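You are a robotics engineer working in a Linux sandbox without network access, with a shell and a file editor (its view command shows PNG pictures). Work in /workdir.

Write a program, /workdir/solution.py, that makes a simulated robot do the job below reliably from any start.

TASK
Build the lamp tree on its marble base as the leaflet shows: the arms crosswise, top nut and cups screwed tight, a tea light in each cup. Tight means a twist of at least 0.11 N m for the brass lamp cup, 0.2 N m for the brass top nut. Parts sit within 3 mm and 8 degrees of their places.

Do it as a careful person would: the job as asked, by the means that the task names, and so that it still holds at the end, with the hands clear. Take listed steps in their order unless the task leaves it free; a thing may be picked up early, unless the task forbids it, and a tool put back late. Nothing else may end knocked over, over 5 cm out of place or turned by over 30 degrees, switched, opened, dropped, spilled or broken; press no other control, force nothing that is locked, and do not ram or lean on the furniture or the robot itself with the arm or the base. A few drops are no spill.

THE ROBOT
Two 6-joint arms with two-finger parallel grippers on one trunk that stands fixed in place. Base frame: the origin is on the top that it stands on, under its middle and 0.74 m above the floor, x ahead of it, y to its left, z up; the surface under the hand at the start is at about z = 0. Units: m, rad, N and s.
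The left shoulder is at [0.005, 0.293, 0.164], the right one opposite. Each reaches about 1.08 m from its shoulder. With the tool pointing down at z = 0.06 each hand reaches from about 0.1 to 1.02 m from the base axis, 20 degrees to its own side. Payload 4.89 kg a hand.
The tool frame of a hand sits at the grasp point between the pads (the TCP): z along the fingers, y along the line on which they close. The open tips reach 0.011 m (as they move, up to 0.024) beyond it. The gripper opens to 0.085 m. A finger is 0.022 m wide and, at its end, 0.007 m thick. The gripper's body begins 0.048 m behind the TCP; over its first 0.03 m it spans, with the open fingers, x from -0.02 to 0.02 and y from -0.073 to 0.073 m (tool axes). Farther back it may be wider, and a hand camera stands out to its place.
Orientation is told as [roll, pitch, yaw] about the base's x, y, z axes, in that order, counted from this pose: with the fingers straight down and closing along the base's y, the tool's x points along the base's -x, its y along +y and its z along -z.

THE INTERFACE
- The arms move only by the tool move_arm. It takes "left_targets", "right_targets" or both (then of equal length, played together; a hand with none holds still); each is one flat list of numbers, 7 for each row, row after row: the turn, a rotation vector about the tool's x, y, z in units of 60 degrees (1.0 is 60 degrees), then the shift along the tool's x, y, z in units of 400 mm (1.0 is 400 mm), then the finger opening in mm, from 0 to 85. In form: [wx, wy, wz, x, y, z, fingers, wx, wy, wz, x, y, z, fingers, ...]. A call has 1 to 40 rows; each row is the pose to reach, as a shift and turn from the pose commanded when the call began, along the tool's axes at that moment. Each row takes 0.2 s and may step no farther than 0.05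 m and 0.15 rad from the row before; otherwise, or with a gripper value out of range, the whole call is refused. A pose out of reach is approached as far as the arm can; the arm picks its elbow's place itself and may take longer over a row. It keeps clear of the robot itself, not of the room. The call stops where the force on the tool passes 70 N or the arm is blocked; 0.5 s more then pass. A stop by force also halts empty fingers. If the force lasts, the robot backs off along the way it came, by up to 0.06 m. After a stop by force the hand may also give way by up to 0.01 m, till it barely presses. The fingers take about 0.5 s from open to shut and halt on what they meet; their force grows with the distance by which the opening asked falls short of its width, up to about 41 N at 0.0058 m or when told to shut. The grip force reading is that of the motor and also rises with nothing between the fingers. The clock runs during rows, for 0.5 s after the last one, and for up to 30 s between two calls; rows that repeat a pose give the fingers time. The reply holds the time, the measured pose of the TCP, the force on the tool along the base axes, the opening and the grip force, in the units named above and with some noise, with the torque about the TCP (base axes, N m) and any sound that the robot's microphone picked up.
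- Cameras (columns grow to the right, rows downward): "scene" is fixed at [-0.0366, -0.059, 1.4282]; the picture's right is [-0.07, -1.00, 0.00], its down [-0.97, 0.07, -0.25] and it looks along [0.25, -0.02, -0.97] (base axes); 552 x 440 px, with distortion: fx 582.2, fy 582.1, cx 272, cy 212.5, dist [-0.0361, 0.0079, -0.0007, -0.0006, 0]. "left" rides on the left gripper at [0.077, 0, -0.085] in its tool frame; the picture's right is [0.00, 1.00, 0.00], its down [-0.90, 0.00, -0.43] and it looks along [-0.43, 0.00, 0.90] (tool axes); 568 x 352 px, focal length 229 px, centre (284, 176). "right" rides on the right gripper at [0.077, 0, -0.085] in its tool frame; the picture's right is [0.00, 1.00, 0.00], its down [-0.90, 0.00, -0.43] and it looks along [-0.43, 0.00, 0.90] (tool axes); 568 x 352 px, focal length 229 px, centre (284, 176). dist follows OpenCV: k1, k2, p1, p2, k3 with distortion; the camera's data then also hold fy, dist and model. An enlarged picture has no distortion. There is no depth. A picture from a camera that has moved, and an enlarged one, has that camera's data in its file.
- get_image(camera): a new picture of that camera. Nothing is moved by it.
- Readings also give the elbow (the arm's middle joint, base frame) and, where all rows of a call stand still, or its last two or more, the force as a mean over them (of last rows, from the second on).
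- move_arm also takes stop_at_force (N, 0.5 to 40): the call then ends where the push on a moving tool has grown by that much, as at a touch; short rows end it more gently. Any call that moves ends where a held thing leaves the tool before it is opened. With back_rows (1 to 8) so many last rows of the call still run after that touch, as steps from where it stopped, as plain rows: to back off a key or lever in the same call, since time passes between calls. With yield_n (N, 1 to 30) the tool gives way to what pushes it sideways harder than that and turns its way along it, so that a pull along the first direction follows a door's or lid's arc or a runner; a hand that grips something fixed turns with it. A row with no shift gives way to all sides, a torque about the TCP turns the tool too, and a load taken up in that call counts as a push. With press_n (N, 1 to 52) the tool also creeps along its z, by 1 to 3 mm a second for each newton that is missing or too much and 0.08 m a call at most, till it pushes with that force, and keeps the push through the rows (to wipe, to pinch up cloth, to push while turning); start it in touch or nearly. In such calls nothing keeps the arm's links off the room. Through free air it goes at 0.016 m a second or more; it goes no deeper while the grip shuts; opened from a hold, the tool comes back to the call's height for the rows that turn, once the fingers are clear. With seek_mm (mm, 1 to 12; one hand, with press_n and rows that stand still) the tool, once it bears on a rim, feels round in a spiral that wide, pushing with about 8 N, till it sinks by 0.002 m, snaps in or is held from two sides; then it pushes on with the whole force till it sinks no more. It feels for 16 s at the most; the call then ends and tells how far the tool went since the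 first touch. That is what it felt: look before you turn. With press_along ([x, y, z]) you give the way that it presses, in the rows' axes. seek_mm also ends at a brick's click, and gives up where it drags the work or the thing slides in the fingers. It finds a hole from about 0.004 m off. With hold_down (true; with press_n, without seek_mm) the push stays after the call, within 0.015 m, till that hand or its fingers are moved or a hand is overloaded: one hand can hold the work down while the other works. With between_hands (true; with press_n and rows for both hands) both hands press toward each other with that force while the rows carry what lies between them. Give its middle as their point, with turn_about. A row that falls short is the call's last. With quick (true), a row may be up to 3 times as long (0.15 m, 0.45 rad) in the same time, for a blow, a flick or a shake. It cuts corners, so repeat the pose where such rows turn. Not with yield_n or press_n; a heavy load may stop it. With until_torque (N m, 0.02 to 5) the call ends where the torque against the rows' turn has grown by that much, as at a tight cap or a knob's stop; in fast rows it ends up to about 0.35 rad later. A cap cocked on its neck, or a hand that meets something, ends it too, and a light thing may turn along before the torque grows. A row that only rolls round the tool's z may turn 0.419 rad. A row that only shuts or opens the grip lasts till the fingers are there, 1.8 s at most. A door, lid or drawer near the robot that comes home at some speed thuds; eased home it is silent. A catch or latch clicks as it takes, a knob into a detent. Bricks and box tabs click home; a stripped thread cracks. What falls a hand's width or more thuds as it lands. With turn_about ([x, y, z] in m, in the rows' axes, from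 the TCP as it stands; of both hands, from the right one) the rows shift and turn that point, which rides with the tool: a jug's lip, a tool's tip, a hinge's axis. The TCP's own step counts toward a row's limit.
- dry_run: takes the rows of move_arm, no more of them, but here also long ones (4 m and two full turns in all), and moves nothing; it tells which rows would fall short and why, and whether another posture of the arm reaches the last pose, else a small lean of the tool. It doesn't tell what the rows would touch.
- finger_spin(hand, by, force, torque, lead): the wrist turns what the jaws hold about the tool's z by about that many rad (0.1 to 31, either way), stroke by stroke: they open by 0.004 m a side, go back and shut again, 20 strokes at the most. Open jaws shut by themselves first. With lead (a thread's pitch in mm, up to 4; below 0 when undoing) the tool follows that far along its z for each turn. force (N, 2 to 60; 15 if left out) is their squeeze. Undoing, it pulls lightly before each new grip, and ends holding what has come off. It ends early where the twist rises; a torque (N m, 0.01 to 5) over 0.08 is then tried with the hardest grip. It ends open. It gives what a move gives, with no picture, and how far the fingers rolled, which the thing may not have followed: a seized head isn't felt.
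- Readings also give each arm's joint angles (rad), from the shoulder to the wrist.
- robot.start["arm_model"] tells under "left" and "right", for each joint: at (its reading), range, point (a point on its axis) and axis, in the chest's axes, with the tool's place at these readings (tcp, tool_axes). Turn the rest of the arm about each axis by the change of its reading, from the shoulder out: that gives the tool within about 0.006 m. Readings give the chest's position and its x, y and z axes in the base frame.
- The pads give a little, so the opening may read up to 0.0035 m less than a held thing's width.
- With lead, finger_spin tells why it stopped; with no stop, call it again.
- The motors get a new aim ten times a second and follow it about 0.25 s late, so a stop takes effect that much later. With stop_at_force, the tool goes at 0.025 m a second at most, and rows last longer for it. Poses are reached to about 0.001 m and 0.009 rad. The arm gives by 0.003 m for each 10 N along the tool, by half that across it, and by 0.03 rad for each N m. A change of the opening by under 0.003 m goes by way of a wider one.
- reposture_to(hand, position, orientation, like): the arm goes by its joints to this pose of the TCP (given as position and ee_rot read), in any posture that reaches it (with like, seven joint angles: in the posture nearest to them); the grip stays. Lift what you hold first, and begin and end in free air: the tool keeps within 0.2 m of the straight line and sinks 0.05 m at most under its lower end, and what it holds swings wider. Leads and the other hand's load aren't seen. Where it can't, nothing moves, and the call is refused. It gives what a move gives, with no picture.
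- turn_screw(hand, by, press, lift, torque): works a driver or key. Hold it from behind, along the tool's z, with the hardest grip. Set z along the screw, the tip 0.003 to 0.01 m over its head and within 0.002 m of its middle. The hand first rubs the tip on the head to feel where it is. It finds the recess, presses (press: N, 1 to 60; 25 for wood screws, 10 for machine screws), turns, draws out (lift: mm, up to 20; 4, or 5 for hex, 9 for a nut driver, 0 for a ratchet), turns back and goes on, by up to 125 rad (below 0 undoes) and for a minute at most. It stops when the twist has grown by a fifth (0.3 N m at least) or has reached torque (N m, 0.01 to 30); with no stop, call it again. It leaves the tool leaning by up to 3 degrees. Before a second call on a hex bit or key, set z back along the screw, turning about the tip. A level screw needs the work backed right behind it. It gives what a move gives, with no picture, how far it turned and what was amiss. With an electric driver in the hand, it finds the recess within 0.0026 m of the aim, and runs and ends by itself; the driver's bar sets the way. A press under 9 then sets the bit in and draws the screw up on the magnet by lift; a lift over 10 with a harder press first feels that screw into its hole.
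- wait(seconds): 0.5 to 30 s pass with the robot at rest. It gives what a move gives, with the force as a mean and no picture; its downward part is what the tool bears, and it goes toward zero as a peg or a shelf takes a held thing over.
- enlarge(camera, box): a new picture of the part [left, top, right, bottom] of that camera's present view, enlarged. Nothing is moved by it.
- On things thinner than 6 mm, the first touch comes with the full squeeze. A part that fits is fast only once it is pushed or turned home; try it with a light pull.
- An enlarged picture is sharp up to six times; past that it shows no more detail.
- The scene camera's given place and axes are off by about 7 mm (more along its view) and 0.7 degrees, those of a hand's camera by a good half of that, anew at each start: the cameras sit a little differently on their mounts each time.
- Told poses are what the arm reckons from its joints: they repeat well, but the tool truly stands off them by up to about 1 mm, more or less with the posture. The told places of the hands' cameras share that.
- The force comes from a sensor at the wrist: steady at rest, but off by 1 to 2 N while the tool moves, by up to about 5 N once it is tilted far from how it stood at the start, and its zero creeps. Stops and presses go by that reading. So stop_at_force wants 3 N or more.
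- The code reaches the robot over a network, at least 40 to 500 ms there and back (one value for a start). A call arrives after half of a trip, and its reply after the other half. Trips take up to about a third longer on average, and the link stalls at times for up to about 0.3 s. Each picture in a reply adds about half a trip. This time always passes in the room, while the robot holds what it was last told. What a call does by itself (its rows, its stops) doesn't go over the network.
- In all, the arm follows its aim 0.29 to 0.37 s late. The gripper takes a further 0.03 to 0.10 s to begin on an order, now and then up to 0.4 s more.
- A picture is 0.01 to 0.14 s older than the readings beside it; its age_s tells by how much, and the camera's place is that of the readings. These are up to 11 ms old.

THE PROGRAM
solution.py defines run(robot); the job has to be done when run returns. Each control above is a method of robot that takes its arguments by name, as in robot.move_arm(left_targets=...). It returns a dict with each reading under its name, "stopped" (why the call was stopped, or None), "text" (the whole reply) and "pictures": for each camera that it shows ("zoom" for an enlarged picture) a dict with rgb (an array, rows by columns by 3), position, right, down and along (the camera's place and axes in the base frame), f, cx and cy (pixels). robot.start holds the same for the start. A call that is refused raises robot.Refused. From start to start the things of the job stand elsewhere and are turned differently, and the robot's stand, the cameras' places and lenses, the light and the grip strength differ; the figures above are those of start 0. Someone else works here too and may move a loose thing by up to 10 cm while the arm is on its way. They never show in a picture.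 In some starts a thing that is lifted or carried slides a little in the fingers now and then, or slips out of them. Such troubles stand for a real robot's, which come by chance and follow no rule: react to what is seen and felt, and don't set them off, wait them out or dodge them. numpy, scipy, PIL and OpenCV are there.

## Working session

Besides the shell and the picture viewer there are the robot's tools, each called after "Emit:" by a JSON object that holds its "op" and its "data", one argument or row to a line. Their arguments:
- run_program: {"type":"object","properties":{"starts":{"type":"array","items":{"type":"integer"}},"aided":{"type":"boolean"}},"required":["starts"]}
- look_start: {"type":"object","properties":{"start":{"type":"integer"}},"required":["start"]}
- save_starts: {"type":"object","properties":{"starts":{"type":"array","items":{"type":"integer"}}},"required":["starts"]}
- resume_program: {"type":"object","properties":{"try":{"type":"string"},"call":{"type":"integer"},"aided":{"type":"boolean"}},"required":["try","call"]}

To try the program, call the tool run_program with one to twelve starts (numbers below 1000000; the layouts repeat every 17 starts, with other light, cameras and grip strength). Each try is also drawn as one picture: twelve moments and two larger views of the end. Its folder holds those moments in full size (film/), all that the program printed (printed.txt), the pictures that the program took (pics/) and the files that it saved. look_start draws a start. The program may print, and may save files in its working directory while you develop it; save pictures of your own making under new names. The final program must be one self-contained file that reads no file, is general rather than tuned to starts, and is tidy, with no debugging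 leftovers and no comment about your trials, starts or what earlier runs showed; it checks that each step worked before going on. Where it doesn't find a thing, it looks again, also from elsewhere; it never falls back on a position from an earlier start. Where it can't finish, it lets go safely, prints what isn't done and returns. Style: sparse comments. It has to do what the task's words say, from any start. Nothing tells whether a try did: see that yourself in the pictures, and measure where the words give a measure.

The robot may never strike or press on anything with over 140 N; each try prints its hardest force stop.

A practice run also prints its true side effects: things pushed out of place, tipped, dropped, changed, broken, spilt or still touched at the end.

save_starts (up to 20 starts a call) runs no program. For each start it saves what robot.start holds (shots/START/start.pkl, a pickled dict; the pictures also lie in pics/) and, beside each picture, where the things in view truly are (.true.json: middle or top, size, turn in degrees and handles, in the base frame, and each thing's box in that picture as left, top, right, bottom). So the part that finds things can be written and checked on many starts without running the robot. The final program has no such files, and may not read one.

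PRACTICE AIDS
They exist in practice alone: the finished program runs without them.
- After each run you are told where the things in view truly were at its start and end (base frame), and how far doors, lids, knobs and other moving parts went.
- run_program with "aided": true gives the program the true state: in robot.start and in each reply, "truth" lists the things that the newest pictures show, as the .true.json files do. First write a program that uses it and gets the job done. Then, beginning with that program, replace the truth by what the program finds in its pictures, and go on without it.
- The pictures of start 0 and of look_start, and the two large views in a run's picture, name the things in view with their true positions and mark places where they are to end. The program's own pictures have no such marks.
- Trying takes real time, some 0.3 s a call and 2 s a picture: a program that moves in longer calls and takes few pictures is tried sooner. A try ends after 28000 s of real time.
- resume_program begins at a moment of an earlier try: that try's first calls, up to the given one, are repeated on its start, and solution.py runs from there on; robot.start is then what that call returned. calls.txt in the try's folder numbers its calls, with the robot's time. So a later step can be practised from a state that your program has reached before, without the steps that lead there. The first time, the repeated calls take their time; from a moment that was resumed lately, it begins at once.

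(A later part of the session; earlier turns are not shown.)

```bash
cd /workdir && cat src/g_rig.py src/h_table.py src/i_scene.py
```

```text
# ---------------------------------------------------------------- moving, feeling and looking

HANDS = ("left", "right")
OTHER_HAND = {"left": "right", "right": "left"}
WIDE_OPEN = 0.085
STILL = (np.zeros(3), np.zeros(3))


class Load:
    """A held part, with its pose in the tool frame."""

    def __init__(self, part, hold, tool):
        self.kind, self.hold = part.kind, hold
        self.note(part, tool)

    def note(self, part, tool):
        self.inside = Part(self.kind, tool[1].T @ (part.place - tool[0]), tool[1].T @ part.frame)

    def part(self, tool):
        return Part(self.kind, tool[0] + tool[1] @ self.inside.place, tool[1] @ self.inside.frame)

    def tool_for(self, place, yaw):
        """The tool's place and frame for setting the part down there."""
        frame = tipped(yaw, self.hold.lean) @ self.inside.frame.T
        return place - frame @ self.inside.place, frame

    def balls(self):
        balls = self.inside.balls()
        return np.c_[self.inside.at(balls[:, :3]), balls[:, 3]]


class Hand:
    """One hand's controls in terms of poses."""

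    def __init__(self, rig, name):
        self.rig, self.name, self.arm = rig, name, Arm(name, rig.reading)
        self.camera = Camera(rig.reading["pictures"][name], self.tool)
        self.asked, self.load = WIDE_OPEN, None

    @property
    def other(self):
        return self.rig.hands[OTHER_HAND[self.name]]

    def read(self, what):
        return np.array(self.rig.reading[f"{self.name}_{what}"])

    @property
    def tool(self):
        return self.read("position"), Rotation.from_euler("xyz", self.read("ee_rot")).as_matrix() @ DOWNWARD

    @property
    def pose(self):
        place, frame = self.tool
        return np.r_[place, yaw_and_tilt(frame)]

    @property
    def width(self):
        return float(self.read("grip_width"))

    @property
    def rolled(self):
        """The wrist's roll, counted clockwise."""
        return self.read("joint angles")[6] * self.arm.flip[1]

    def grips(self, kind):
        return -0.004 < self.width - WIDTH[kind] < 0.002

    def balls(self):
        return self.arm.balls(*self.tool, self.width, np.delete(self.read("joint angles"), 2))

    def send(self, steps, **options):
        """Plays rows of (turn, shift) in the tool's axes; tells why they stopped, or None."""
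        rows = [[*np.divide(spin, np.pi / 3), *np.divide(shift, 0.4), 1000 * self.asked] for spin, shift in steps]
        stopped = self.rig.move({self.name + "_targets": np.ravel(rows).tolist(), **options})
        if self.load and not self.grips(self.load.kind):
            raise Trouble(f"the {self.load.kind} slipped out of the fingers")
        return stopped

    def go(self, goal, swing):
        """Moves straight to a pose, swinging the yaw about that far."""
        for _ in range(8):
            now, (place, frame) = self.pose, self.tool
            swing += wrap(goal[3] - now[3] - swing)
            poses = between(now, np.r_[goal[:3], now[3] + swing, goal[4]], 0.04, 0.12)
            if self.send([(turn_vector(frame.T @ tool_frame(*p[3:])), frame.T @ (p[:3] - place)) for p in poses[:22]]):
                raise Trouble(f"the {self.name} arm was stopped on its way")
            swing -= poses[:22][-1, 3] - now[3]
            miss = self.pose - goal
            if len(poses) <= 22 and np.linalg.norm(miss[:3]) < 0.004 and np.abs(wrap(miss[3:])).max() < 0.03:
                return
        raise NoWay(f"the {self.name} arm did not get to its place")

    def shift(self, offset, spin=(0, 0, 0), step=0.02, **options):
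        """Shifts and turns the tool, both given in the base frame."""
        frame = self.tool[1]
        count = int(np.clip(np.ceil(max(np.linalg.norm(offset) / step, np.linalg.norm(spin) / 0.12)), 1, 40))
        return self.send([(s * frame.T @ spin, s * frame.T @ offset) for s in np.arange(1, count + 1) / count], **options)

    def align(self, place, frame):
        """A short move, as exact as the arm's smallest steps allow."""
        for _ in range(3):
            self.rig.settle()
            now, facing = self.tool
            spin = turn_vector(frame @ facing.T)
            if abs(place - now).max() < 0.00065 and abs(spin).max() < 0.006:
                return
            if self.shift(place - now, spin):
                raise Trouble(f"the {self.name} arm was stopped on its way")
        if np.linalg.norm(place - self.tool[0]) > 0.003:
            raise NoWay(f"the {self.name} arm did not get to its place")

    def descend(self, place, frame):
        """Comes straight down to a pose, feeling its way."""
        self.align(np.r_[place[:2], self.pose[2]], frame)
        if self.shift(place - self.tool[0], step=0.004, stop_at_force=5):
            raise Trouble(f"the {self.name} hand met something on its way down")
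        self.align(place, frame)

    def twist(self, angle, axis, lead=0.0, step=0.14, **options):
        """Turns the tool clockwise round an upright axis, sinking by lead for each turn."""
        place, frame = self.tool
        angles = np.linspace(0, angle, int(np.clip(np.ceil(abs(angle) / step), 1, 40)) + 1)[1:]
        shifts = [axis + about_z(-a) @ (place - axis) - lead * a / (2 * np.pi) * UP - place for a in angles]
        return self.send([(-a * frame[2], frame.T @ shift) for a, shift in zip(angles, shifts)], **options)

    def roll(self, angle):
        angles = np.linspace(0, angle, int(abs(angle) / 0.4) + 2)[1:]
        if self.send([(a * UP, np.zeros(3)) for a in angles]):
            raise Trouble(f"the {self.name} arm was stopped on its way")

    def grip(self, opening):
        if opening != self.asked:
            self.asked = opening
            self.send([STILL])

    def force(self):
        self.rig.settle()
        return self.read("ft_force")

    def torque(self):
        """The torque against a clockwise turn."""
        self.rig.settle()
        return self.read("ft_torque")[2]

    def view(self, pose):
        tool = pose[:3], tool_frame(*pose[3:])
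        balls = np.vstack([self.arm.balls(*tool, self.width), self.other.balls(), MAST])
        return View(self.camera, tool, balls, [self.load.part(tool)] if self.load else [])

    def picture(self, points=None):
        """A picture; with points, enlarged to hold them."""
        self.rig.settle()
        if points is None:
            data = self.rig.robot.get_image(camera=self.name)["pictures"][self.name]
        else:
            view = View(self.camera, self.tool, MAST, [])
            pixels = np.clip(view.project(np.reshape(points, (-1, 3))), 0, view.size)
            half = view.size / 2 * np.clip(((np.ptp(pixels, axis=0) + 6) / view.size).max(), 1 / 6, 1)
            middle = np.clip((pixels.min(0) + pixels.max(0)) / 2, half, view.size - half)
            box = np.round(np.r_[middle - half, middle + half]).astype(int).tolist()
            data = self.rig.robot.enlarge(camera=self.name, box=box)["pictures"]["zoom"]
        balls = np.vstack([self.balls(), self.other.balls(), MAST])
        return Picture(data, self.camera, self.tool[0], balls, [self.load.part(self.tool)] if self.load else [])


class Rig:
    """The robot with its newest readings."""

    def __init__(self, robot):
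        self.robot, self.reading, self.settled = robot, robot.start, True
        self.hands = {name: Hand(self, name) for name in HANDS}

    def move(self, arguments):
        try:
            self.reading, self.settled = self.robot.move_arm(**arguments), False
        except self.robot.Refused as refusal:
            raise Trouble(f"a move was refused ({refusal})") from refusal
        return self.reading["stopped"]

    def settle(self):
        if not self.settled:
            self.reading, self.settled = self.robot.wait(seconds=0.5), True


# ---------------------------------------------------------------- the table and what else stands on it

class Table:
    """A map of how often the cameras have seen the felt bare or covered, and the obstacles that follow from it."""

    CELL = 0.005
    XS, YS = np.arange(0.0, 1.0, CELL), np.arange(-1.1, 1.1, CELL)
    POINTS = np.dstack(np.broadcast_arrays(XS[:, None], YS, 0.0))

    def __init__(self, arms):
        self.clear()
        feet = [(arm.shoulder * arm.flip)[:2] for arm in arms]
        self.explained = np.any([np.linalg.norm(self.POINTS[..., :2] - foot, axis=2) < 0.1 for foot in feet + [(0, 0)]], 0)
        self.least = min(y for _, y in feet) - 0.115, max(y for _, y in feet) + 0.115, 0.55
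        self.bounds, self.prisms = self.least, []

    def clear(self):
        self.felt, self.covered = (np.zeros(self.POINTS.shape[:2], int) for _ in range(2))

    def add(self, picture):
        pixels = np.round(picture.project(self.POINTS)).astype(int)
        shown = ((pixels >= 0) & (pixels < picture.size)).all(2) & ((self.POINTS - picture.eye) @ picture.axes[:, 2] > 0.05)
        shown &= np.linalg.norm((self.POINTS - picture.eye)[..., :2], axis=2) < 2 * picture.eye[2]
        columns, rows = np.clip(pixels, 0, picture.size - 1).transpose(2, 0, 1)
        shown &= ~picture.hidden()[rows, columns]
        felt = ndimage.binary_opening(picture.colours == FELT, iterations=2)[rows, columns]
        self.felt += shown & felt
        self.covered += shown & ~felt

    def update(self, parts):
        for part in parts:
            self.explained |= gap_to_prisms(self.POINTS + (part.place[2] + 0.005) * UP, np.array(part.prisms()[:1])) < 0.015
        patches = ndimage.label(ndimage.binary_opening(2 * self.felt > self.covered, iterations=2))[0]
        top = patches == 1 + np.argmax(np.bincount(patches.ravel(), minlength=2)[1:])
        rows = top[(self.XS > 0.2) & (self.XS < 0.5) & top.any(1)]
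        if not len(rows):
            return
        right, left = self.YS[rows.argmax(1)], self.YS[::-1][rows[:, ::-1].argmax(1)]
        far = np.where(top.any(0), self.XS[::-1][top[::-1].argmax(0)], 0)
        right, left, back = np.percentile(right, 35), np.percentile(left, 65), np.percentile(far[abs(self.YS) < 0.6], 90)
        self.bounds = min(right, self.least[0]), max(left, self.least[1]), max(back, self.least[2])
        within = (self.YS > right + 0.015) & (self.YS < left - 0.015)
        far = np.maximum(ndimage.median_filter(far, 5), 0.35)
        self.prisms = self._leaning(far, within & (far < self.bounds[2] - 0.04)) + self._lying(within & (self.XS[:, None] < far - 0.01))

    def _leaning(self, far, blocked):
        """Whatever ends the felt before the back wall is taken to slope up from there."""
        prisms, back = [], self.bounds[2]
        for (run,) in ndimage.find_objects(ndimage.label(blocked)[0]):
            first = run.start
            for last in range(run.start, run.stop):
                if last + 1 == run.stop or np.ptp(far[first:last + 2]) > 0.011:
                    front, low, high = far[first:last + 1].min(), self.YS[first], self.YS[last]
                    prisms.append(prism(((front + back) / 2, (low + high) / 2), ((back - front) / 2, (high - low + self.CELL) / 2),
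                                        high=0.28, slope=1.45))
                    first = last + 1
        return prisms

    def _lying(self, area):
        mask = cv2.morphologyEx((area & (self.covered > 0) & (self.felt == 0) & ~self.explained).astype(np.uint8), cv2.MORPH_OPEN, np.ones((3, 3)))
        prisms = []
        for outline in cv2.findContours(mask, cv2.RETR_EXTERNAL, cv2.CHAIN_APPROX_SIMPLE)[0]:
            middle, sides, angle = cv2.minAreaRect(self.POINTS[outline[:, 0, 1], outline[:, 0, 0], :2].astype(np.float32))
            prisms.append(prism(middle, np.divide(sides, 2), np.radians(angle), radius=self.CELL, high=0.035))
        return prisms

    def bare(self, places, radius):
        """Whether the felt was seen free this far round each place."""
        room = ndimage.distance_transform_edt(np.pad(self.felt, 1))[1:-1, 1:-1] * self.CELL
        cells = np.round((places[:, :2] - self.POINTS[0, 0, :2]) / self.CELL).astype(int)
        return room[tuple(np.clip(cells, 0, np.array(room.shape) - 1).T)] > radius


# ---------------------------------------------------------------- what is where

COUNT = {"red bead": 1, "long arm": 1, "green bead": 1, "short arm": 1, "top nut": 1, "cup": 4, "tea light": 4}
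CONVINCING = 0.57
ARM_PLAY = 0.1  # rad


def match(picture, part, doubt, covers):
    """Fits a part that lies on its own; tells how well edges and colours then agree with it (0 to 1)."""
    support = fit([part], [picture], doubt, covers)
    return likeness(picture, part, picture.hidden(covers)) * np.sqrt(support)


def restack(tree):
    """Centres each part over the post or stud that it sits on."""
    studs = [part.stud(side) for part in tree if part.kind in BAR_REACH for side in (-1, 1)]
    for part in tree[1:]:
        guide = tree[0].place if part.kind in POST_LEVELS else min(studs, key=lambda stud: np.linalg.norm(stud - part.place))
        part.place = np.r_[guide[:2], part.place[2]]


def fit_tree(tree, picture, reach):
    """Fits the base, then each arm within its play on the post; tells how well all edges then agree (0 to 1)."""
    base, before = tree[0], tree[0].copy()
    fit([base], [picture], [reach, reach, 0, 0, 0, 5 * reach], tree[1:])
    move_together(tree[1:], base.place - before.place, turn_vector(base.frame @ before.frame.T), before.place)
    restack(tree)
    for arm in [part for part in tree if part.kind in BAR_REACH]:
        branch = [arm] + [part for part in tree if part.kind not in POST_LEVELS and 0 < part.place[2] - arm.place[2] < 0.04]
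        trial = [part.copy() for part in branch]
        move_together(trial, np.zeros(3), wrap(heading(base.frame) - heading(arm.frame), np.pi / 2) * UP)
        if fit(trial, [picture], [0, 0, 0, 0, 0, ARM_PLAY], [part for part in tree if part not in branch]) > 0.45:
            move_together(branch, np.zeros(3), turn_vector(trial[0].frame @ arm.frame.T))
    edges = Edges(picture, tree)
    return edges.support() if len(edges.points) > 12 else 0.0


class Scene:
    """The tree, base first, and the loose parts, as last seen."""

    def __init__(self, arms):
        self.table, self.tree, self.loose = Table(arms), [], []
        self.tree_lost, self.last_seen, self.quarter = True, {}, None

    def finished_tree(self):
        """The tree as it will stand, as far as that is decided."""
        if self.quarter is None:
            return self.tree
        return self.tree + [seat.stand_in() for seat in planned_seats(self.tree[0], self.quarter)[len(self.tree) - 1:]]

    def lying(self, kind):
        return [part for part in self.loose if part.kind == kind]

    def missing(self):
        present = [part.kind for part in self.tree + self.loose]
        return [kind for kind, count in COUNT.items() if present.count(kind) < count]

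    def forget(self, part):
        self.loose.remove(part)
        self.last_seen[part.kind] = part.place

    def look(self, hand, for_loose=True):
        """Brings all that the hand's camera shows up to date; returns the picture."""
        picture = hand.picture()
        self.table.add(picture)
        if self.tree_lost or bare_share(picture, self.tree[0], picture.hidden(self.tree[1:]), margin=0.004) > 0.02:
            self._find_tree(hand, picture)
        hidden = picture.hidden(self.tree)
        for part in [part for part in self.loose if bare_share(picture, part, hidden) > 0.45]:
            self.forget(part)
        for kind in self.missing() * for_loose:
            self._find_loose(hand, picture, kind)
        self.table.update(self.tree + self.loose)
        return picture

    def _find_tree(self, hand, picture):
        self.tree_lost, trials = True, []
        for guess in [*slab_guesses(picture, picture.hidden()), *self.tree[:1]]:
            if not picture.shows(guess.at(SHAPES["base"][0].rings[2])).any():
                continue
            zoom = hand.picture(guess.surroundings(0.03))
            nearest = wrap(heading(guess.frame) - heading((self.tree or [guess])[0].frame), np.pi / 2)
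            for spin in (nearest, nearest - np.copysign(np.pi / 2, nearest))[:1 + (len(self.tree) > 2)]:
                tree = [part.copy() for part in self.tree or [guess]]
                move_together(tree, guess.place - tree[0].place, spin * UP)
                support = fit_tree(tree, zoom, 0.014)
                trials.append((likeness(zoom, tree[0], zoom.hidden(tree[1:])) * np.sqrt(support) - 0.03 * abs(spin), tree))
            if max(merit for merit, _ in trials) > 0.7:
                break
        merit, tree = max(trials, key=lambda trial: trial[0], default=(0, None))
        if merit > 0.4:
            self.tree, self.tree_lost = self.tree or tree, False
            for part, found in zip(self.tree, tree):
                part.place, part.frame = found.place, found.frame

    def _find_loose(self, hand, picture, kind):
        hidden, found = picture.hidden(self.tree + self.loose), []
        room = COUNT[kind] - [part.kind for part in self.tree + self.loose + picture.held].count(kind)
        for part in guesses(picture, kind, hidden) if room else ():
            if not in_full_view(picture, part, hidden) or likeness(picture, part, hidden) < 0.4:
                continue
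            zoom = hand.picture(part.surroundings(0.02))
            found.append((match(zoom, part, [0.012, 0.012, 0.002, 0, 0, 0.06], self.tree + self.loose), part))
            part.place[2] = 0
        found.sort(key=lambda entry: -entry[0])
        self.loose += [part for merit, part in found[:room] if merit > CONVINCING]

    def refine(self, hand, part):
        """Measures a loose part from close by; forgets it if it isn't there."""
        others = [other for other in self.tree + self.loose if other is not part]
        zoom = hand.picture(part.surroundings(0.014))
        match(zoom, part, [0.008, 0.008, 0.004, 0, 0, 0.04], others)
        part.place = zoom.eye + (part.place - zoom.eye) * zoom.eye[2] / (zoom.eye[2] - part.place[2])
        if match(zoom, part, [0.001, 0.001, 0, 0, 0, 0.01], others) < CONVINCING:
            self.forget(part)
        return part in self.loose
```

```bash
cd /workdir && cat src/j_hold.py src/k_move.py
```

```text
# ---------------------------------------------------------------- holds and seats

ALL_YAWS = np.arange(-np.pi, np.pi, np.pi / 24)


class Hold:
    """How the fingers take a part: they touch it at a height along it, at some depth behind their tips.

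    The hand's tilt and the part's lean are those at picking up; both are less by turning at setting down.
    """

    def __init__(self, kind, height, depth, tilt=0.0, along=0.0, aside=0.0, lean=0.0, turning=0.0):
        self.kind, self.tilt, self.lean = kind, tilt, lean
        self.touch = np.array([along, 0, height])
        self.foot = tool_frame(0.0, tilt) @ [aside, 0, fingertip(WIDTH[kind]) - depth] - tipped(0.0, lean) @ self.touch
        self.level = -Part(kind, np.zeros(3), tipped(0.0, lean)).lowest
        self.turned = Hold(kind, height, depth, tilt - turning, along, aside, lean - turning) if turning else self

    def poses(self, place, yaws):
        """The hand's poses for the part with its foot at that place."""
        return np.c_[place - about_z(yaws) @ self.foot, yaws, np.full(len(yaws), self.tilt)]

    def pose(self, place, yaw):
        return self.poses(place, [yaw])[0]

    def tool(self, place, yaw):
        return self.pose(place, yaw)[:3], tool_frame(yaw, self.tilt)

    def yaws(self, part):
        """The hand's yaws that fit the way the part lies."""
        if self.kind in BAR_REACH:
            return heading(part.frame) + np.array([0, np.pi])
        if abs(np.sin(self.lean)) < 0.2:
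            return ALL_YAWS
        return np.arctan2(part.frame[1:2, 2], part.frame[0, 2]) + np.pi * (self.lean > 0)


# The beads and the long arm are held so that the post passes beside the hand.
FITTING_HOLD = {hold.kind: hold for hold in (
    Hold("red bead", 0.02, 0.0085, tilt=-0.95), Hold("green bead", 0.0275, 0.0135, tilt=-0.69),
    Hold("long arm", 0.009, 0.005, tilt=0.15, along=-0.044), Hold("short arm", 0.008, 0.0057),
    Hold("top nut", 0.008, 0.005), Hold("cup", 0.017, 0.009), Hold("tea light", 0.0145, 0.004))}
# Where each round part is widest: the middle of that band and half its height.
BAND = {"red bead": (0.02, 0.003), "green bead": (0.0275, 0.003), "top nut": (0.007, 0.006), "cup": (0.017, 0.005),
        "tea light": (0.009, 0.008)}
FINGER_HALF, GREATEST_TURN = 0.011, 1.8


def toppled_hold(kind, tilt, lean, turning):
    """The hold that gets most of a toppled part's band between the pads and keeps the fingertips off the table."""
    height, half = BAND[kind]
    aside, depth = np.array(list(product(np.arange(-0.008, 0.0081, 0.001), np.arange(-0.002, 0.0121, 0.001)))).T
    band = np.outer(np.linspace(-half, half, 9), tool_frame(0.0, tilt - lean)[2])
    merit = np.clip(np.minimum(FINGER_HALF - abs(aside + band[:, :1]), depth - band[:, 2:]), 0, 0.005).mean(0)
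    for less, clearance in ((0, 0.002), (turning, 0.0)):
        touch = Part.resting(kind, np.zeros(3), tipped(0.0, lean - less)).at([0, 0, height])[2]
        x, _, z = tool_frame(0.0, tilt - less)[2]
        merit -= 2 * np.maximum(clearance - (touch - aside * x - FINGER_HALF * abs(x) + depth * z), 0)
    best = np.argmax(merit)
    return Hold(kind, height, depth[best], tilt, 0.0, aside[best], lean, turning)


def righting_holds(kind, lean):
    """Holds that bring a toppled part upright, or as near to that as the hand can turn."""
    turning = min(abs(lean), GREATEST_TURN)
    for high, sign in product((0.47, 0.4), (np.sign(lean), -np.sign(lean))):
        high = min(high * turning, 0.78)
        yield toppled_hold(kind, high if sign > 0 else high - turning, sign * abs(lean), sign * turning)


def shifting_holds(part):
    """Holds that serve to stand a part up or to bring it to a better place, the best first."""
    kind, tilts = part.kind, (0, -0.3, 0.3, -0.6, 0.6, -0.9, 0.9)
    if not part.upright:
        yield from righting_holds(kind, part.lean)
        yield from (toppled_hold(kind, tilt, sign * part.lean, 0.0) for tilt, sign in product(tilts, (1, -1)))
        return
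    height = {"red bead": 0.02, "green bead": 0.0275, "cup": 0.017, "tea light": 0.012}.get(kind, 0.011)
    for tilt, along in product(tilts, (0, -0.045, 0.045) if kind in BAR_REACH else (0,)):
        depth = min(0.012, (height - 0.003 - 0.007 * abs(np.sin(tilt))) / np.cos(tilt))
        yield Hold(kind, height, depth, tilt, along, 0.004 * np.sign(tilt))


Thread = namedtuple("Thread", "pitch length needed ample step")
THREAD = {"top nut": Thread(0.00125, 0.0075, 0.2, 0.33, 0.07), "cup": Thread(0.001, 0.0035, 0.11, 0.24, 0.0175)}
POST_LEVELS = {"red bead": 0.032, "long arm": 0.072, "green bead": 0.087, "short arm": 0.142, "top nut": 0.157}


class Seat:
    """Where a part belongs: on which guide (the post, a stud or a cup), and how deep below that guide's top."""

    def __init__(self, kind, guide, height, depth, along=0.0, yaws=None):
        self.kind, self.guide, self.height, self.depth, self.along, self.turns = kind, guide, height, depth, along, yaws
        self.standing_out = THREAD[kind].length if kind in THREAD else 0.0
        self.clear = max(depth, HEIGHT[kind]) + 0.03
        self.part, self.tried = None, False

    @property
    def place(self):
        return np.r_[self.guide.at([self.along, 0, 0])[:2], self.height]

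    @property
    def entry(self):
        return self.place + self.depth * UP

    @property
    def yaws(self):
        return ALL_YAWS if self.turns is None else heading(self.guide.frame) + np.array(self.turns)

    def ring(self, radius):
        """Points round the guide's top."""
        rim = about_z(np.arange(8) * np.pi / 4) @ [radius, 0, 0]
        return np.vstack([self.entry + rim + 0.001 * UP, self.entry + rim - 0.007 * UP])

    def stand_in(self):
        return Part(self.kind, self.place, about_z(self.yaws[0]))


def on_post(kind, base, quarter):
    """quarter tells along which of the slab's edges the long arm runs."""
    turns = np.pi / 2 * (quarter + (kind == "short arm")) + np.array([0, np.pi]) if kind in BAR_REACH else None
    return Seat(kind, base, POST_LEVELS[kind], TIP_TOP - POST_LEVELS[kind], yaws=turns)


def on_stud(arm, side):
    return Seat("cup", arm, arm.place[2] + BAR_TOP, HEIGHT[arm.kind] - BAR_TOP, side * (BAR_REACH[arm.kind] - STUD_INSET))


def in_cup(cup):
    return Seat("tea light", cup, cup.place[2] + CUP_FLOOR, HEIGHT["cup"] - CUP_FLOOR)


def planned_seats(base, quarter):
    """All seats in the leaflet's order, with stand-ins for their guides."""
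    posts = [on_post(kind, base, quarter) for kind in POST_LEVELS]
    studs = [on_stud(seat.stand_in(), side) for seat in posts if seat.kind in BAR_REACH for side in (-1, 1)]
    return posts + studs + [in_cup(seat.stand_in()) for seat in studs]


# ---------------------------------------------------------------- getting about and searching

CRUISE = 0.265
ARM_TO_ARM = 0.025


class Mover:
    """Moves one hand at a time while the other rests aloft."""

    def __init__(self, robot):
        self.rig = Rig(robot)
        self.hands = list(self.rig.hands.values())
        self.scene = Scene([hand.arm for hand in self.hands])
        self.rests = {}
        self.choose_rests()

    def choose_rests(self):
        table = self.scene.table
        prisms = table.prisms + [prism for part in self.scene.finished_tree() for prism in part.prisms()]
        for hand in self.hands:
            poses = np.array([[0.33, -y * hand.arm.flip[1], 0.55, 0, 0] for y in np.arange(0.48, 0.1, -0.02)])
            slack = Space(hand.arm, hand_balls(WIDE_OPEN), prisms, MAST, table.bounds).slack(poses)
            self.rests[hand] = poses[np.argmax(np.minimum(slack, 0.025))]

    def space(self, hand, tool_balls, parts, other_balls=None):
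        """The room among those parts; unless told otherwise, the other arm is taken to be at rest."""
        if other_balls is None:
            rest = self.rests[hand.other]
            other_balls = hand.other.arm.balls(rest[:3], tool_frame(*rest[3:]), WIDE_OPEN)
        table = self.scene.table
        prisms = table.prisms + [prism for part in parts for prism in part.prisms()]
        return Space(hand.arm, tool_balls, prisms, np.vstack([MAST, other_balls + [0, 0, 0, ARM_TO_ARM]]), table.bounds)

    def present_space(self, hand, other_balls=None):
        tool_balls = np.vstack([hand_balls(hand.width)] + ([hand.load.balls()] if hand.load else []))
        return self.space(hand, tool_balls, self.scene.tree + self.scene.loose, other_balls)

    def raised(self, hand, pose, top=CRUISE):
        """The pose lifted toward that height as far as there is room."""
        poses = between(pose, np.r_[pose[:2], max(pose[2], top), pose[3:]])
        own, *slack = self.present_space(hand).slack(np.vstack([pose, poses]))
        return np.vstack([pose, poses[np.logical_and.accumulate(slack >= np.clip(own - 0.002, -0.05, 0.008))]])[-1]

    def lift_out(self, hand):
        rise = self.raised(hand, hand.pose)[2] - hand.pose[2]
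        if rise > 0.005:
            hand.shift(rise * UP, step=0.005, stop_at_force=10)

    def _way(self, hand, start, goal):
        space, rest = self.present_space(hand, hand.other.balls()), self.rests[hand]
        for wanted in (0.018, 0.008):
            corners = space.route(start, goal, wanted)
            if corners:
                return corners
        back = space.route(start, rest, 0.006)
        forth = back and space.route(back[-1], goal, 0.006)
        if not forth:
            raise NoWay(f"the {hand.name} arm has no clear way")
        return back + forth

    def _move(self, hand, goal):
        """Long ways lead over the top of the tree, wherever it may stand by then."""
        far = np.linalg.norm(goal[:2] - hand.pose[:2]) > 0.13 or abs(wrap(goal[3] - hand.pose[3])) > 0.8
        for aim in [self.raised(hand, hand.pose), self.raised(hand, goal)] * int(far) + [goal]:
            last = hand.pose
            if np.abs(wrap(aim - last)).max() > 0.004:
                for corner in self._way(hand, last, aim):
                    try:
                        hand.go(corner, corner[3] - last[3])
                    except NoWay:
                        hand.go(last, (last[3] - corner[3]) / 2)
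                        raise
                    last = corner

    def rest(self, hand):
        if np.linalg.norm(hand.pose[:3] - self.rests[hand][:3]) > 0.01:
            self._move(hand, self.rests[hand])

    def travel(self, hand, goal):
        self.choose_rests()
        self.rest(hand.other)
        self._move(hand, goal)

    def viewpoint(self, hand, poses, points, covers=()):
        """Among the free poses, the first that shows the points about as well as any; or None."""
        best, most = None, 0.4
        for pose in poses[self.present_space(hand).slack(poses) > 0.01]:
            share = hand.view(pose).shows(points, covers).mean()
            if share > most + 0.1:
                best, most = pose, share
            if most > 0.9:
                break
        return best

    def search(self, found, near=None, views=12, for_loose=True):
        """Looks from one place after another, wherever most is still unseen, until found() holds."""
        if found():
            return True
        right, left, back = self.scene.table.bounds
        spots = np.array(list(product(np.arange(0.08, back, 0.04), np.arange(right + 0.02, left, 0.04), [0.02])))
        unseen = np.ones(len(spots)) if near is None else 0.05 + np.exp(-((spots - near) ** 2).sum(1) / 0.15 ** 2)
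        poses = np.array(list(product((0.22, 0.33, 0.44), np.arange(right + 0.1, left - 0.1, 0.13), [0.38], (0, -1.7, 1.7), [-0.3])))
        options = []
        for hand in [hand for hand in self.hands if not hand.other.load]:
            for pose in poses[self.present_space(hand).slack(poses) > 0.02]:
                view = hand.view(pose)
                options.append((hand, pose, view.shows(spots, self.scene.tree) & (np.linalg.norm((spots - view.eye)[:, :2], axis=1) < 0.3)))
        for _ in range(min(views, len(options))):
            gains = [(unseen @ shown) / (1 + np.linalg.norm(hand.pose[:3] - pose[:3])) for hand, pose, shown in options]
            hand, pose, shown = options.pop(int(np.argmax(gains)))
            self.travel(hand, pose)
            self.scene.look(hand, for_loose)
            unseen[shown] *= 0.2
            if found():
                return True
        return False

    def find_tree(self, for_loose=True):
        near = self.scene.tree[0].place if self.scene.tree else None
        if not self.search(lambda: not self.scene.tree_lost, near, for_loose=for_loose):
            raise Trouble("the marble base was not found")

    def overlook(self, hand, for_loose):
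        self.travel(hand, np.array([0.33, -0.25 * hand.arm.flip[1], 0.42, 0, -0.3]))
        self.scene.look(hand, for_loose)

    def calibrate(self, hand):
        offsets = sorted(product(np.arange(-0.15, 0.16, 0.05), np.arange(-0.15, 0.16, 0.05), (0, 0.4, -0.4)),
                         key=lambda offset: np.hypot(*offset[:2]) + 0.1 * abs(offset[2]))
        for attempt in range(4):
            self.find_tree(for_loose=False)
            base, pictures = self.scene.tree[0], []
            mount = hand.camera.place, hand.camera.axes
            for yaw in (-2, 0, 2):
                poses = np.array([[*base.place[:2] + (x, y), 0.27 + 0.02 * attempt, yaw + swing, 0] for x, y, swing in offsets])
                pose = self.viewpoint(hand, poses, base.at(SHAPES["base"][0].rings[2]) + 0.003 * UP)
                if pose is not None:
                    self.travel(hand, pose)
                    pictures.append(hand.picture(base.surroundings(0.02)))
            if pictures and calibrate(base, pictures) > 0.7:
                return
            hand.camera.place, hand.camera.axes = mount
            self.scene.tree_lost = True
        raise Trouble(f"the {hand.name} camera could not be calibrated")

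    def survey(self):
        """Finds the base, calibrates both cameras on it, then maps the table and the parts."""
        first = max(self.hands, key=lambda hand: -hand.pose[1] * hand.arm.flip[1])
        for hand in (first.other, first):
            hand.grip(WIDE_OPEN)
            self.overlook(hand, for_loose=False)
        self.calibrate(first)
        self.calibrate(first.other)
        self.scene.table.clear()
        for hand in (first.other, first):
            self.overlook(hand, for_loose=True)
        self.search(lambda: not self.scene.missing(), views=6)
        self.choose_rests()
```

```bash
cd /workdir && cat src/l_handle.py
```

```text
# ---------------------------------------------------------------- picking up and putting down

HOVER, PICK_PLAY, RELEASE_PLAY = 0.06, 0.016, 0.009
TIGHT, ROOMY = 0.003, 0.012
SIDE_GIVE = 0.00015  # metres for each newton
Approach = namedtuple("Approach", "room yaw swing")


class Handler(Mover):
    def __init__(self, robot):
        super().__init__(robot)
        self.dead_ends = set()

    def room_above(self, hand, hold, place, yaws, play, parts, rise=HOVER):
        """For each yaw, the least clearance on the way straight down to the place."""
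        heights = np.linspace(0, rise, int(rise / 0.035) + 2)
        poses = np.vstack([hold.poses(place + height * UP, yaws) for height in heights])
        return self.space(hand, hand_balls(WIDTH[hold.kind] + play), parts).slack(poses).reshape(len(heights), -1).min(0)

    @staticmethod
    def best_yaw(hand, yaws, rooms, swing=0.0):
        best = np.argmax(np.minimum(rooms, ROOMY) + 0.02 * np.minimum(rooms, 0.03) - 0.0003 * abs(wrap(yaws - hand.pose[3])))
        return Approach(min(rooms[best], ROOMY), yaws[best], swing)

    def pick_approach(self, hand, part, hold, rises=(CRUISE, HOVER), tree=None):
        """The best yaw for taking a part, with the way above it free for the first of the rises that allows one."""
        yaws = hold.yaws(part)
        if (hand, hold.tilt, part) in self.dead_ends or abs(abs(hold.lean) - part.lean) > 0.3:
            return Approach(-1, yaws[0], 0.0)
        others = [other for other in (tree or self.scene.tree) + self.scene.loose if other is not part]
        for rise in rises:
            approach = self.best_yaw(hand, yaws, self.room_above(hand, hold, part.place, yaws, PICK_PLAY, others, rise))
            if approach.room > TIGHT:
                break
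        return approach

    def come_over(self, hand, part, hold):
        """Returns the yaw at which the hand then hovers, or None if the part isn't where it can be taken so."""
        scene, yaw = self.scene, self.pick_approach(hand, part, hold).yaw
        self.travel(hand, self.raised(hand, hold.pose(part.place + HOVER * UP, yaw)))
        scene.look(hand)
        for _ in range(3):
            approach, expected = self.pick_approach(hand, part, hold), part.place
            if part not in scene.loose or scene.tree_lost or approach.room <= TIGHT:
                break
            self.travel(hand, hold.pose(expected + HOVER * UP, approach.yaw))
            if scene.refine(hand, part) and np.linalg.norm(part.place - expected) < 0.004:
                return nearest_angle(hold.yaws(part), approach.yaw)
        return None

    def pick(self, hand, part, hold):
        """Returns False if the part turns out not to lie where it can be taken so."""
        hand.grip(WIDTH[part.kind] + PICK_PLAY)
        try:
            yaw = self.come_over(hand, part, hold)
            if yaw is None:
                return False
            held = Part.resting(part.kind, part.middle, tipped(yaw, hold.lean))
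            hand.descend(*hold.tool(held.place, yaw))
        except NoWay:
            self.dead_ends.add((hand, hold.tilt, part))
            self.lift_out(hand)
            return False
        self.scene.forget(part)
        hand.grip(0.0)
        if not hand.grips(part.kind):
            raise Trouble(f"the fingers missed the {part.kind}")
        hand.load = Load(held, hold.turned, hand.tool)
        pose = hand.pose
        hand.shift(max(self.raised(hand, pose, pose[2] + HOVER)[2] - pose[2], 0.01) * UP)
        return True

    def inspect(self, hand):
        """Measures how the load sits in the fingers; returns whether the picture shows that clearly."""
        load = hand.load
        part, frame = load.part(hand.tool), hand.tool[1]
        zoom = hand.picture(part.surroundings(0.008))
        zoom.held, trials = [], []
        for shift, nod, lean in ((0.0015, 0.02, 0.004), (0.005, 0.1, 0.004), (0.012, 0.3, 0.004), (0.005, 0.1, 0.12)):
            trial = part.copy()
            doubt = [shift, 0.0004, shift, lean, nod, lean]
            support = fit([trial], [zoom], doubt, axes=frame, pivot=part.at(load.hold.touch))
            trials.append((support - 10 * np.linalg.norm(trial.place - part.place) - 0.4 * lean, support, trial))
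        _, support, part = max(trials, key=lambda trial: trial[0])
        if support > 0.5:
            load.note(part, hand.tool)
        return support > 0.5

    def lower(self, hand, height, depth):
        """Lets the load down toward that height, giving way to what guides it over the given depth.

        Returns how far above that height it comes to rest.
        """
        unloaded, jams = hand.force(), 0
        gap = hand.load.part(hand.tool).place[2] - height
        while jams < 4:
            if 0.012 < gap < depth - 0.016:
                way, step = min(gap - 0.006, 0.05), 0.004
            else:
                way, step = np.clip(gap + 0.003, 0.003, 0.022), 0.001
            stopped = hand.shift(-way * UP, step=step, stop_at_force=4 + jams)
            push = hand.force() - unloaded
            before, gap = gap, hand.load.part(hand.tool).place[2] - height
            if gap < 0.0018 and (stopped or push[2] > 2):
                break
            if gap < -0.007:
                raise Trouble(f"the {hand.load.kind} found nothing to rest on")
            jams += bool(stopped) or gap > before - way / 2
            if stopped or np.linalg.norm(push[:2]) > 1:
                hand.shift(SIDE_GIVE * np.r_[push[:2], 2 * max(push[2], 0)])
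        return gap

    def let_go(self, hand, kind, rise):
        hand.load = None
        hand.grip(WIDTH[kind] + RELEASE_PLAY)
        hand.shift(rise * UP)

    def free_spot(self, hand, hold, takers):
        """A place and yaw at which the hand can set a part down so that one of the takers can go on with it."""
        table, parts = self.scene.table, self.scene.finished_tree() + self.scene.loose
        prisms = np.array(table.prisms + [prism for part in parts for prism in part.prisms()])
        prisms[:, 6] = 0
        places = table.POINTS[24::5, ::5].reshape(-1, 3)
        places = places[table.bare(places, 0.035)]
        gaps = gap_to_prisms(places, prisms)
        cost = np.linalg.norm(places[:, :2] - hand.pose[:2], axis=1) - 4 * np.minimum(gaps, 0.07) + 2 * np.maximum(0.3 - places[:, 0], 0)
        outline = tipped(ALL_YAWS, hold.lean) @ Part(hold.kind, np.zeros(3)).balls()[:, :3].T * [[1], [1], [0]]
        then = next(righting_holds(hold.kind, hold.lean)) if hold.lean else FITTING_HOLD[hold.kind]
        order = np.argsort(cost)
        for place in places[np.r_[order[:150:3], order[150::9]]] + hold.level * UP:
            points = (place + outline.transpose(0, 2, 1)).reshape(-1, 3)
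            free = table.bare(points, 0.024) & (gap_to_prisms(points, prisms) > 0.035)
            rooms = np.where(free.reshape(len(ALL_YAWS), -1).all(1), 1.0, -1.0)
            if rooms.max() > 0:
                rooms = np.minimum(rooms, self.room_above(hand, hold, place, ALL_YAWS, RELEASE_PLAY, parts, CRUISE))
            if rooms.max() > 0.01 and takers:
                again = np.max([self.room_above(taker, then, place, ALL_YAWS, PICK_PLAY, parts, CRUISE) for taker in takers], 0)
                if hold.kind in BAR_REACH:
                    again = np.maximum(again, np.roll(again, len(again) // 2))
                rooms = np.minimum(rooms, again if hold.kind in BAR_REACH or hold.lean else again.max())
            if rooms.max() > 0.01:
                return place, self.best_yaw(hand, ALL_YAWS, rooms).yaw
        return None

    def set_down(self, hand, takers=()):
        load, checked = hand.load, None
        for _ in range(4):
            spot = self.free_spot(hand, load.hold, takers) or self.free_spot(hand, load.hold, ())
            if spot is None:
                raise Trouble(f"there is no free place for the {load.kind}")
            if checked is not None and np.linalg.norm(spot[0] - checked) < 0.06:
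                break
            self.travel(hand, self.raised(hand, load.hold.pose(spot[0] + HOVER * UP, spot[1])))
            self.scene.look(hand)
            checked = spot[0]
        place, yaw = spot
        self.travel(hand, load.hold.pose(place + HOVER * UP, yaw))
        self.inspect(hand)
        hand.descend(*load.tool_for(place + 0.015 * UP, yaw))
        self.lower(hand, place[2], 0.0)
        self.let_go(hand, load.kind, HOVER)
        if load.hold.lean:
            self.scene.last_seen[load.kind] = place
            self.lift_out(hand)
            self.scene.look(hand)
        else:
            self.scene.loose.append(Part(load.kind, place, about_z(yaw)))

    def bring_nearer(self, parts, takers):
        """Moves one of some like parts on toward where a taker can pick it up for fitting; False if no hand can."""
        options = [(rank, hold, part) for part in parts for rank, hold in enumerate(shifting_holds(part))]
        options.sort(key=lambda option: option[0])
        for (rise, least), (_, hold, part), hand in product(((CRUISE, 0.008), (HOVER, TIGHT)), options, self.hands):
            wanted = self.hands if hold.turned.lean else takers
            if self.pick_approach(hand, part, hold, [rise]).room > least and self.free_spot(hand, hold.turned, wanted):
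                if self.pick(hand, part, hold):
                    self.set_down(hand, wanted)
                return True
        return False

    def rescue(self):
        """Brings nearer the parts that the finished tree would put out of reach."""
        def within_reach(part, tree):
            return any(self.pick_approach(hand, part, hold, [HOVER], tree).room > TIGHT
                       for hold, hand in product(shifting_holds(part), self.hands))

        for _ in range(len(self.scene.loose)):
            stranded = (part for part in list(self.scene.loose) if not within_reach(part, self.scene.finished_tree()))
            if not any(self.bring_nearer([part], self.hands) for part in stranded):
                return
```

```bash
cd /workdir && cat src/m_build.py src/z_run.py
```

```text
# ---------------------------------------------------------------- the job

SNUG = 0.12  # N m


class Builder(Handler):
    def __init__(self, robot):
        super().__init__(robot)
        self.done = []

    def around(self, seat, tree=None):
        """What the hand has to keep clear of at a seat: all but the part and the one it rests on."""
        beneath = seat.place - 0.004 * UP
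        return [part for part in (tree or self.scene.tree) + self.scene.loose
                if part is not seat.part and (part.kind == "base" or gap_to_prisms(beneath, np.array(part.prisms())) > 0)]

    def seat_approach(self, hand, seat, tree=None):
        """The best yaw for fitting a part; for a thread also how far the hand can swing round it."""
        rooms = self.room_above(hand, FITTING_HOLD[seat.kind], seat.place, seat.yaws, RELEASE_PLAY, self.around(seat, tree), seat.clear)
        for steps in (18, 15, 12, 10, 8, 6, 4, 2) if seat.kind in THREAD else (0,):
            swing = 2 * steps * (ALL_YAWS[1] - ALL_YAWS[0])
            approach = self.best_yaw(hand, seat.yaws, ndimage.minimum_filter1d(rooms, 2 * steps + 1, mode="wrap"), swing)
            if approach.room > 0.007:
                break
        return approach

    def fitters(self, seat):
        """The hands that get at the seat, with their approaches."""
        self.find_tree()
        approaches = {hand: self.seat_approach(hand, seat) for hand in self.hands}
        approaches = {hand: approach for hand, approach in approaches.items() if approach.room > TIGHT}
        if not approaches:
            raise Trouble(f"no hand can reach the place of the {seat.kind}")
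        return approaches

    def fetch(self, seat):
        """Picks up a part for the seat with a hand that can fit it there; returns that hand."""
        scene, hold = self.scene, FITTING_HOLD[seat.kind]

        def best_choice(rise):
            choices = []
            for (hand, at_seat), part in product(fitters.items(), scene.lying(seat.kind)):
                room = self.pick_approach(hand, part, hold, [rise]).room
                merit = room + at_seat.room + 0.001 * at_seat.swing - 0.003 * np.linalg.norm(hand.pose[:3] - part.place)
                if room > TIGHT:
                    choices.append((merit, hand, part))
            return max(choices, key=lambda choice: choice[0])[1:] if choices else None

        for _ in range(8):
            if not self.search(lambda: scene.lying(seat.kind), scene.last_seen.get(seat.kind)):
                raise Trouble(f"no {seat.kind} was found")
            fitters = self.fitters(seat)
            choice = best_choice(CRUISE)
            if choice is None and self.bring_nearer(scene.lying(seat.kind), list(fitters)):
                continue
            choice = choice or best_choice(HOVER)
            if choice is None:
                raise Trouble(f"no hand can get at the {seat.kind}")
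            if self.pick(*choice, hold):
                return choice[0]
        raise Trouble(f"the {seat.kind} could not be picked up")

    def top_view(self, hand, yaw, tilt):
        """A pose over the tree from which the camera sees the marble slab."""
        base = self.scene.tree[0]
        offsets = sorted(product((0, 0.05, -0.05, 0.1, -0.1, 0.15, -0.15), repeat=2), key=np.linalg.norm)
        outline = [[x, y, SLAB_TOP] for x, y in product(np.linspace(-SLAB_HALF, SLAB_HALF, 5), repeat=2) if max(abs(x), abs(y)) > 0.05]
        for lean, swing in product((tilt, -0.3), (0, 0.5, -0.5, 1, -1, 1.7, -1.7, 2.5, -2.5)):
            poses = np.array([[*base.place[:2] + offset, CRUISE + 0.01, yaw + swing, lean] for offset in offsets])
            pose = self.viewpoint(hand, poses, base.at(outline), self.scene.tree[1:])
            if pose is not None:
                return pose
        raise Trouble("the marble base can't be seen")

    def side_views(self, hand, seat, yaw):
        """Up to two poses beside the one for fitting, from which the camera sees the guide's top past the load."""
        offsets = sorted(product((0.02, 0.04, 0, -0.02, -0.04, 0.06), (0.04, 0.025, 0.055, 0.07, 0), (0.03, 0.06, 0.1)),
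                         key=lambda offset: abs(offset[1] - 0.04) + offset[2] + 0.4 * abs(offset[0] - 0.02))
        points = seat.ring(0.024 if seat.guide.kind == "cup" else 0.012)
        covers, views = [part for part in self.scene.tree if part is not seat.guide], []
        for swing, side in product((0, 0.4, -0.4, 0.9, -0.9), (MIRROR, 1)):
            places = seat.entry + (side * np.array(offsets)) @ about_z(yaw + swing).T
            poses = np.array([FITTING_HOLD[seat.kind].pose(place, yaw + swing) for place in places])
            pose = self.viewpoint(hand, poses, points, covers)
            if pose is not None and all(np.linalg.norm(hand.view(pose).eye - hand.view(view).eye) > 0.035 for view in views):
                views.append(pose)
            if len(views) == 2:
                break
        return views

    def come_over_tree(self, hand, seat):
        """Sees from above where the tree stands now; returns the approach, or None if this hand can't get to the seat."""
        scene = self.scene
        for _ in range(5):
            approach, expected = self.fitters(seat).get(hand), seat.place
            if approach is None:
                return None
            self.travel(hand, self.top_view(hand, approach.yaw, FITTING_HOLD[seat.kind].tilt))
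            picture = scene.look(hand)
            if not scene.tree_lost and np.linalg.norm(seat.place - expected) < 0.005:
                fit_tree(scene.tree, picture, 0.007)
                return approach
        raise Trouble("the tree can't be made out")

    def aim(self, hand, seat):
        """Measures the seat's guide from two sides; returns the approach, or None if this hand can't get there."""
        scene, guide = self.scene, seat.guide
        for _ in range(3):
            approach, zooms = self.come_over_tree(hand, seat), []
            if approach is None:
                return None
            for pose in self.side_views(hand, seat, approach.yaw):
                self.travel(hand, pose)
                zooms.append(hand.picture(seat.ring(0.034)))
            if not zooms:
                return None
            level, covers = guide.place[2], [part for part in scene.tree if part is not guide]
            doubt = [0.004, 0.004, 0.001 * (len(zooms) > 1), 0, 0, 0.03 if guide.kind in BAR_REACH else 0.003]
            support = fit([guide], zooms, doubt, covers, pivot=seat.entry)
            guide.place[2] = level
            if support > 0.45:
                return approach._replace(yaw=nearest_angle(seat.yaws, approach.yaw))
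            scene.tree_lost = True
        raise Trouble(f"the place of the {seat.kind} was not found")

    def put(self, hand, seat):
        """Brings the load onto its seat and lets go of it; returns False if it has to be taken anew for that."""
        approach, load = self.aim(hand, seat), hand.load
        if approach is None:
            return False
        self.travel(hand, load.hold.pose(seat.entry + 0.028 * UP, approach.yaw))
        if not self.inspect(hand):
            return False
        place, frame = load.tool_for(seat.entry + 0.004 * UP, approach.yaw)
        way = place - np.outer(np.linspace(0, seat.depth + 0.004, 8), UP)
        space = self.space(hand, hand_balls(WIDTH[seat.kind] + RELEASE_PLAY), self.around(seat))
        if space.slack_at(way, np.tile(frame, (len(way), 1, 1))).min() < 0:
            return False
        seat.tried, depth = True, seat.depth - seat.standing_out
        hand.descend(place, frame)
        if self.lower(hand, seat.height + seat.standing_out, depth) > min(0.005, 0.6 * depth):
            raise Trouble(f"the {seat.kind} jammed on its way down")
        if seat.kind in THREAD:
            hand.twist(approach.swing / 2, seat.place, THREAD[seat.kind].pitch, until_torque=SNUG)
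        self.let_go(hand, seat.kind, seat.clear)
        return True

    def seated(self, hand, seat):
        """The part as the camera shows it on its seat, or None."""
        part = seat.stand_in()
        part.place[2] += seat.standing_out / 2
        zoom = hand.picture(part.surroundings(0.012))
        doubt = [0.0015, 0.0015, 0.004 + seat.standing_out / 2, 0, 0, 0.05 * (seat.kind in BAR_REACH)]
        support = fit([part], [zoom], doubt, [other for other in self.scene.tree if other is not seat.part])
        return part if support > 0.5 and filling(zoom, part, zoom.hidden()) > 0.45 else None

    def look_at_seat(self, seat):
        """Looks from two heights whether the part is on its seat; returns a hand that then hovers there, and the part."""
        fitters = self.fitters(seat)
        hand = max(fitters, key=lambda hand: fitters[hand].swing - np.linalg.norm(hand.pose[:3] - seat.place))
        hand.grip(WIDTH[seat.kind] + RELEASE_PLAY)
        approach = self.come_over_tree(hand, seat)
        if approach is None:
            raise Trouble(f"the place of the {seat.kind} is out of reach")
        pose = FITTING_HOLD[seat.kind].pose(seat.place + seat.clear * UP, approach.yaw)
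        for view in (self.raised(hand, pose, pose[2] + 0.04), pose):
            self.travel(hand, view)
            part = self.seated(hand, seat)
            if part:
                break
        return hand, part

    def mount(self, seat, anew):
        """Gets a part onto its seat; returns the hand, which then hovers over it. With anew, a held part is first set down."""
        for hand in self.hands:
            seat.tried &= not hand.load
            if hand.load and (anew or hand.load.hold is not FITTING_HOLD[seat.kind]):
                self.set_down(hand, self.hands)
        hand, part = next((hand for hand in self.hands if hand.load), None), None
        if hand is None and seat.tried:
            hand, part = self.look_at_seat(seat)
            seat.tried = part is not None
        for _ in range(4):
            if part:
                break
            if hand is None or not hand.load:
                self.rescue()
                hand = self.fetch(seat)
            if not self.put(hand, seat):
                self.set_down(hand, list(self.fitters(seat)))
            elif (part := self.seated(hand, seat)) is None:
                break
        if part is None:
            raise Trouble(f"the {seat.kind} is not in its place")
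        part.place[2] = seat.height
        seat.part = part
        self.scene.tree.append(part)
        return hand

    @staticmethod
    def tighten(hand, seat, end, felt):
        """Turns on in small steps with the hardest grip, adding each twist to felt; returns whether the part is tight.

        Fingers that slip round it before the twist is ample are turned on for a while, which works it tighter.
        """
        thread, unloaded = THREAD[seat.kind], hand.torque()
        hand.grip(0.0)
        while hand.rolled + thread.step < end:
            if hand.twist(thread.step, seat.place):
                raise Trouble(f"the hand was stopped at the {seat.kind}")
            felt.append(hand.read("ft_torque")[2] - unloaded)
            if felt[-1] > thread.ample and hand.torque() - unloaded > thread.ample:
                return True
            angle = len(felt) * thread.step
            if angle > 2 and np.percentile(felt, 92) > np.interp(angle, [2, 7], [1.6, 1.1]) * thread.needed:
                return True
            if angle > 0.6 and max(felt) < SNUG - 0.03:
                felt.clear()
                break
        return False

    def fasten(self, hand, seat):
        """Turns the part down its thread, stroke by stroke, until it is tight."""
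        thread, hold, width = THREAD[seat.kind], FITTING_HOLD[seat.kind], WIDTH[seat.kind]
        approach = self.seat_approach(hand, seat)
        yaw = approach.yaw + approach.swing / 2
        self.travel(hand, hold.pose(seat.place + seat.clear * UP, yaw))
        hand.descend(*hold.tool(seat.place, yaw))
        first, left = hand.rolled, 2 * np.pi * thread.length / thread.pitch
        snug, felt = False, []
        while left > -25:
            if snug or felt:
                if self.tighten(hand, seat, first + approach.swing, felt):
                    break
                snug = False
            else:
                hand.grip(width - 0.0035)
                if not hand.grips(seat.kind) or hand.read("grasp_force") < 5:
                    raise Trouble(f"the {seat.kind} is not between the fingers")
                snug = hand.twist(approach.swing, seat.place, thread.pitch, until_torque=SNUG) or left < 0
            left -= max(hand.rolled - first, 0.2)
            hand.grip(width + RELEASE_PLAY)
            hand.roll(first - hand.rolled)
            hand.align(*hold.tool(seat.place, yaw))
        else:
            raise Trouble(f"the {seat.kind} turns without getting tight")
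        self.let_go(hand, seat.kind, seat.clear)
        part = self.seated(hand, seat)
        if part is None or part.place[2] > seat.height + 0.003:
            raise Trouble(f"the {seat.kind} is tight but not down on its seat")

    def get_clear(self):
        """After a mishap: lifts the hands straight out of where they are."""
        for hand in sorted(self.hands, key=lambda hand: hand.pose[2]):
            if hand.load and not hand.grips(hand.load.kind):
                self.scene.last_seen[hand.load.kind] = hand.load.part(hand.tool).place * [1, 1, 0]
                hand.load = None
            if not hand.load and hand.asked < min(hand.width + 0.002, WIDE_OPEN):
                hand.grip(min(hand.width + RELEASE_PLAY, WIDE_OPEN))
            self.lift_out(hand)

    def persist(self, step, tries=7):
        """Does a step, going at it again after each mishap; the step is told how many there were."""
        for mishaps in range(tries):
            try:
                if mishaps:
                    self.get_clear()
                return step(mishaps)
            except Trouble as trouble:
                if mishaps == tries - 1:
                    raise
                print(f"{trouble}; trying again")

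    def install(self, seat):
        def step(mishaps):
            if seat.part and not (found := self.look_at_seat(seat))[1]:
                self.scene.tree.remove(seat.part)
                seat.part, seat.tried = None, False
            hand = found[0] if seat.part else self.mount(seat, anew=mishaps % 2 == 0)
            if seat.kind in THREAD:
                self.fasten(hand, seat)

        self.persist(step)
        self.done.append(seat.kind)
        return seat.part

    def best_quarter(self):
        """Which way the long arm should point so that the hands get at both arms and all four studs."""
        merits = []
        for quarter in (0, 1):
            tree, approaches = list(self.scene.tree), []
            for seat in planned_seats(tree[0], quarter)[1:9]:
                approaches.append([self.seat_approach(hand, seat, tree) for hand in self.hands])
                tree.append(seat.stand_in())
            rooms = [max(min(approach.room, 0.006) for approach in pair) for pair in approaches]
            swings = [max(approach.swing * (approach.room > TIGHT) for approach in pair) for pair in approaches[4:]]
            merits.append((min(rooms), min(swings), sum(swings)))
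        return int(merits[1] > merits[0])

    def build(self):
        scene = self.scene
        self.persist(lambda mishaps: self.survey(), tries=3)
        for kind in POST_LEVELS:
            if kind == "long arm":
                scene.quarter = self.best_quarter()
            self.install(on_post(kind, scene.tree[0], scene.quarter))
        arms = [part for part in scene.tree if part.kind in BAR_REACH]
        cups = [self.install(on_stud(arm, side)) for arm, side in product(arms, (-1, 1))]
        for cup in cups:
            self.install(in_cup(cup))

    def withdraw(self):
        """Sets down what is still held and takes both hands up to rest."""
        self.get_clear()
        for hand in sorted(self.hands, key=lambda hand: hand.load is None):
            if hand.load:
                self.set_down(hand)
            self.rest(hand)


def run(robot):
    builder = Builder(robot)
    try:
        builder.build()
        print("The lamp tree is finished.")
    except Trouble as trouble:
        lacking = [f"{count - builder.done.count(kind)} x {kind}" for kind, count in COUNT.items() if builder.done.count(kind) < count]
        print(f"Giving up: {trouble}. Not done: {', '.join(lacking)}.")
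    try:
        builder.persist(lambda mishaps: builder.withdraw(), tries=3)
    except Trouble as trouble:
        print(f"The hands are not clear: {trouble}.")
```

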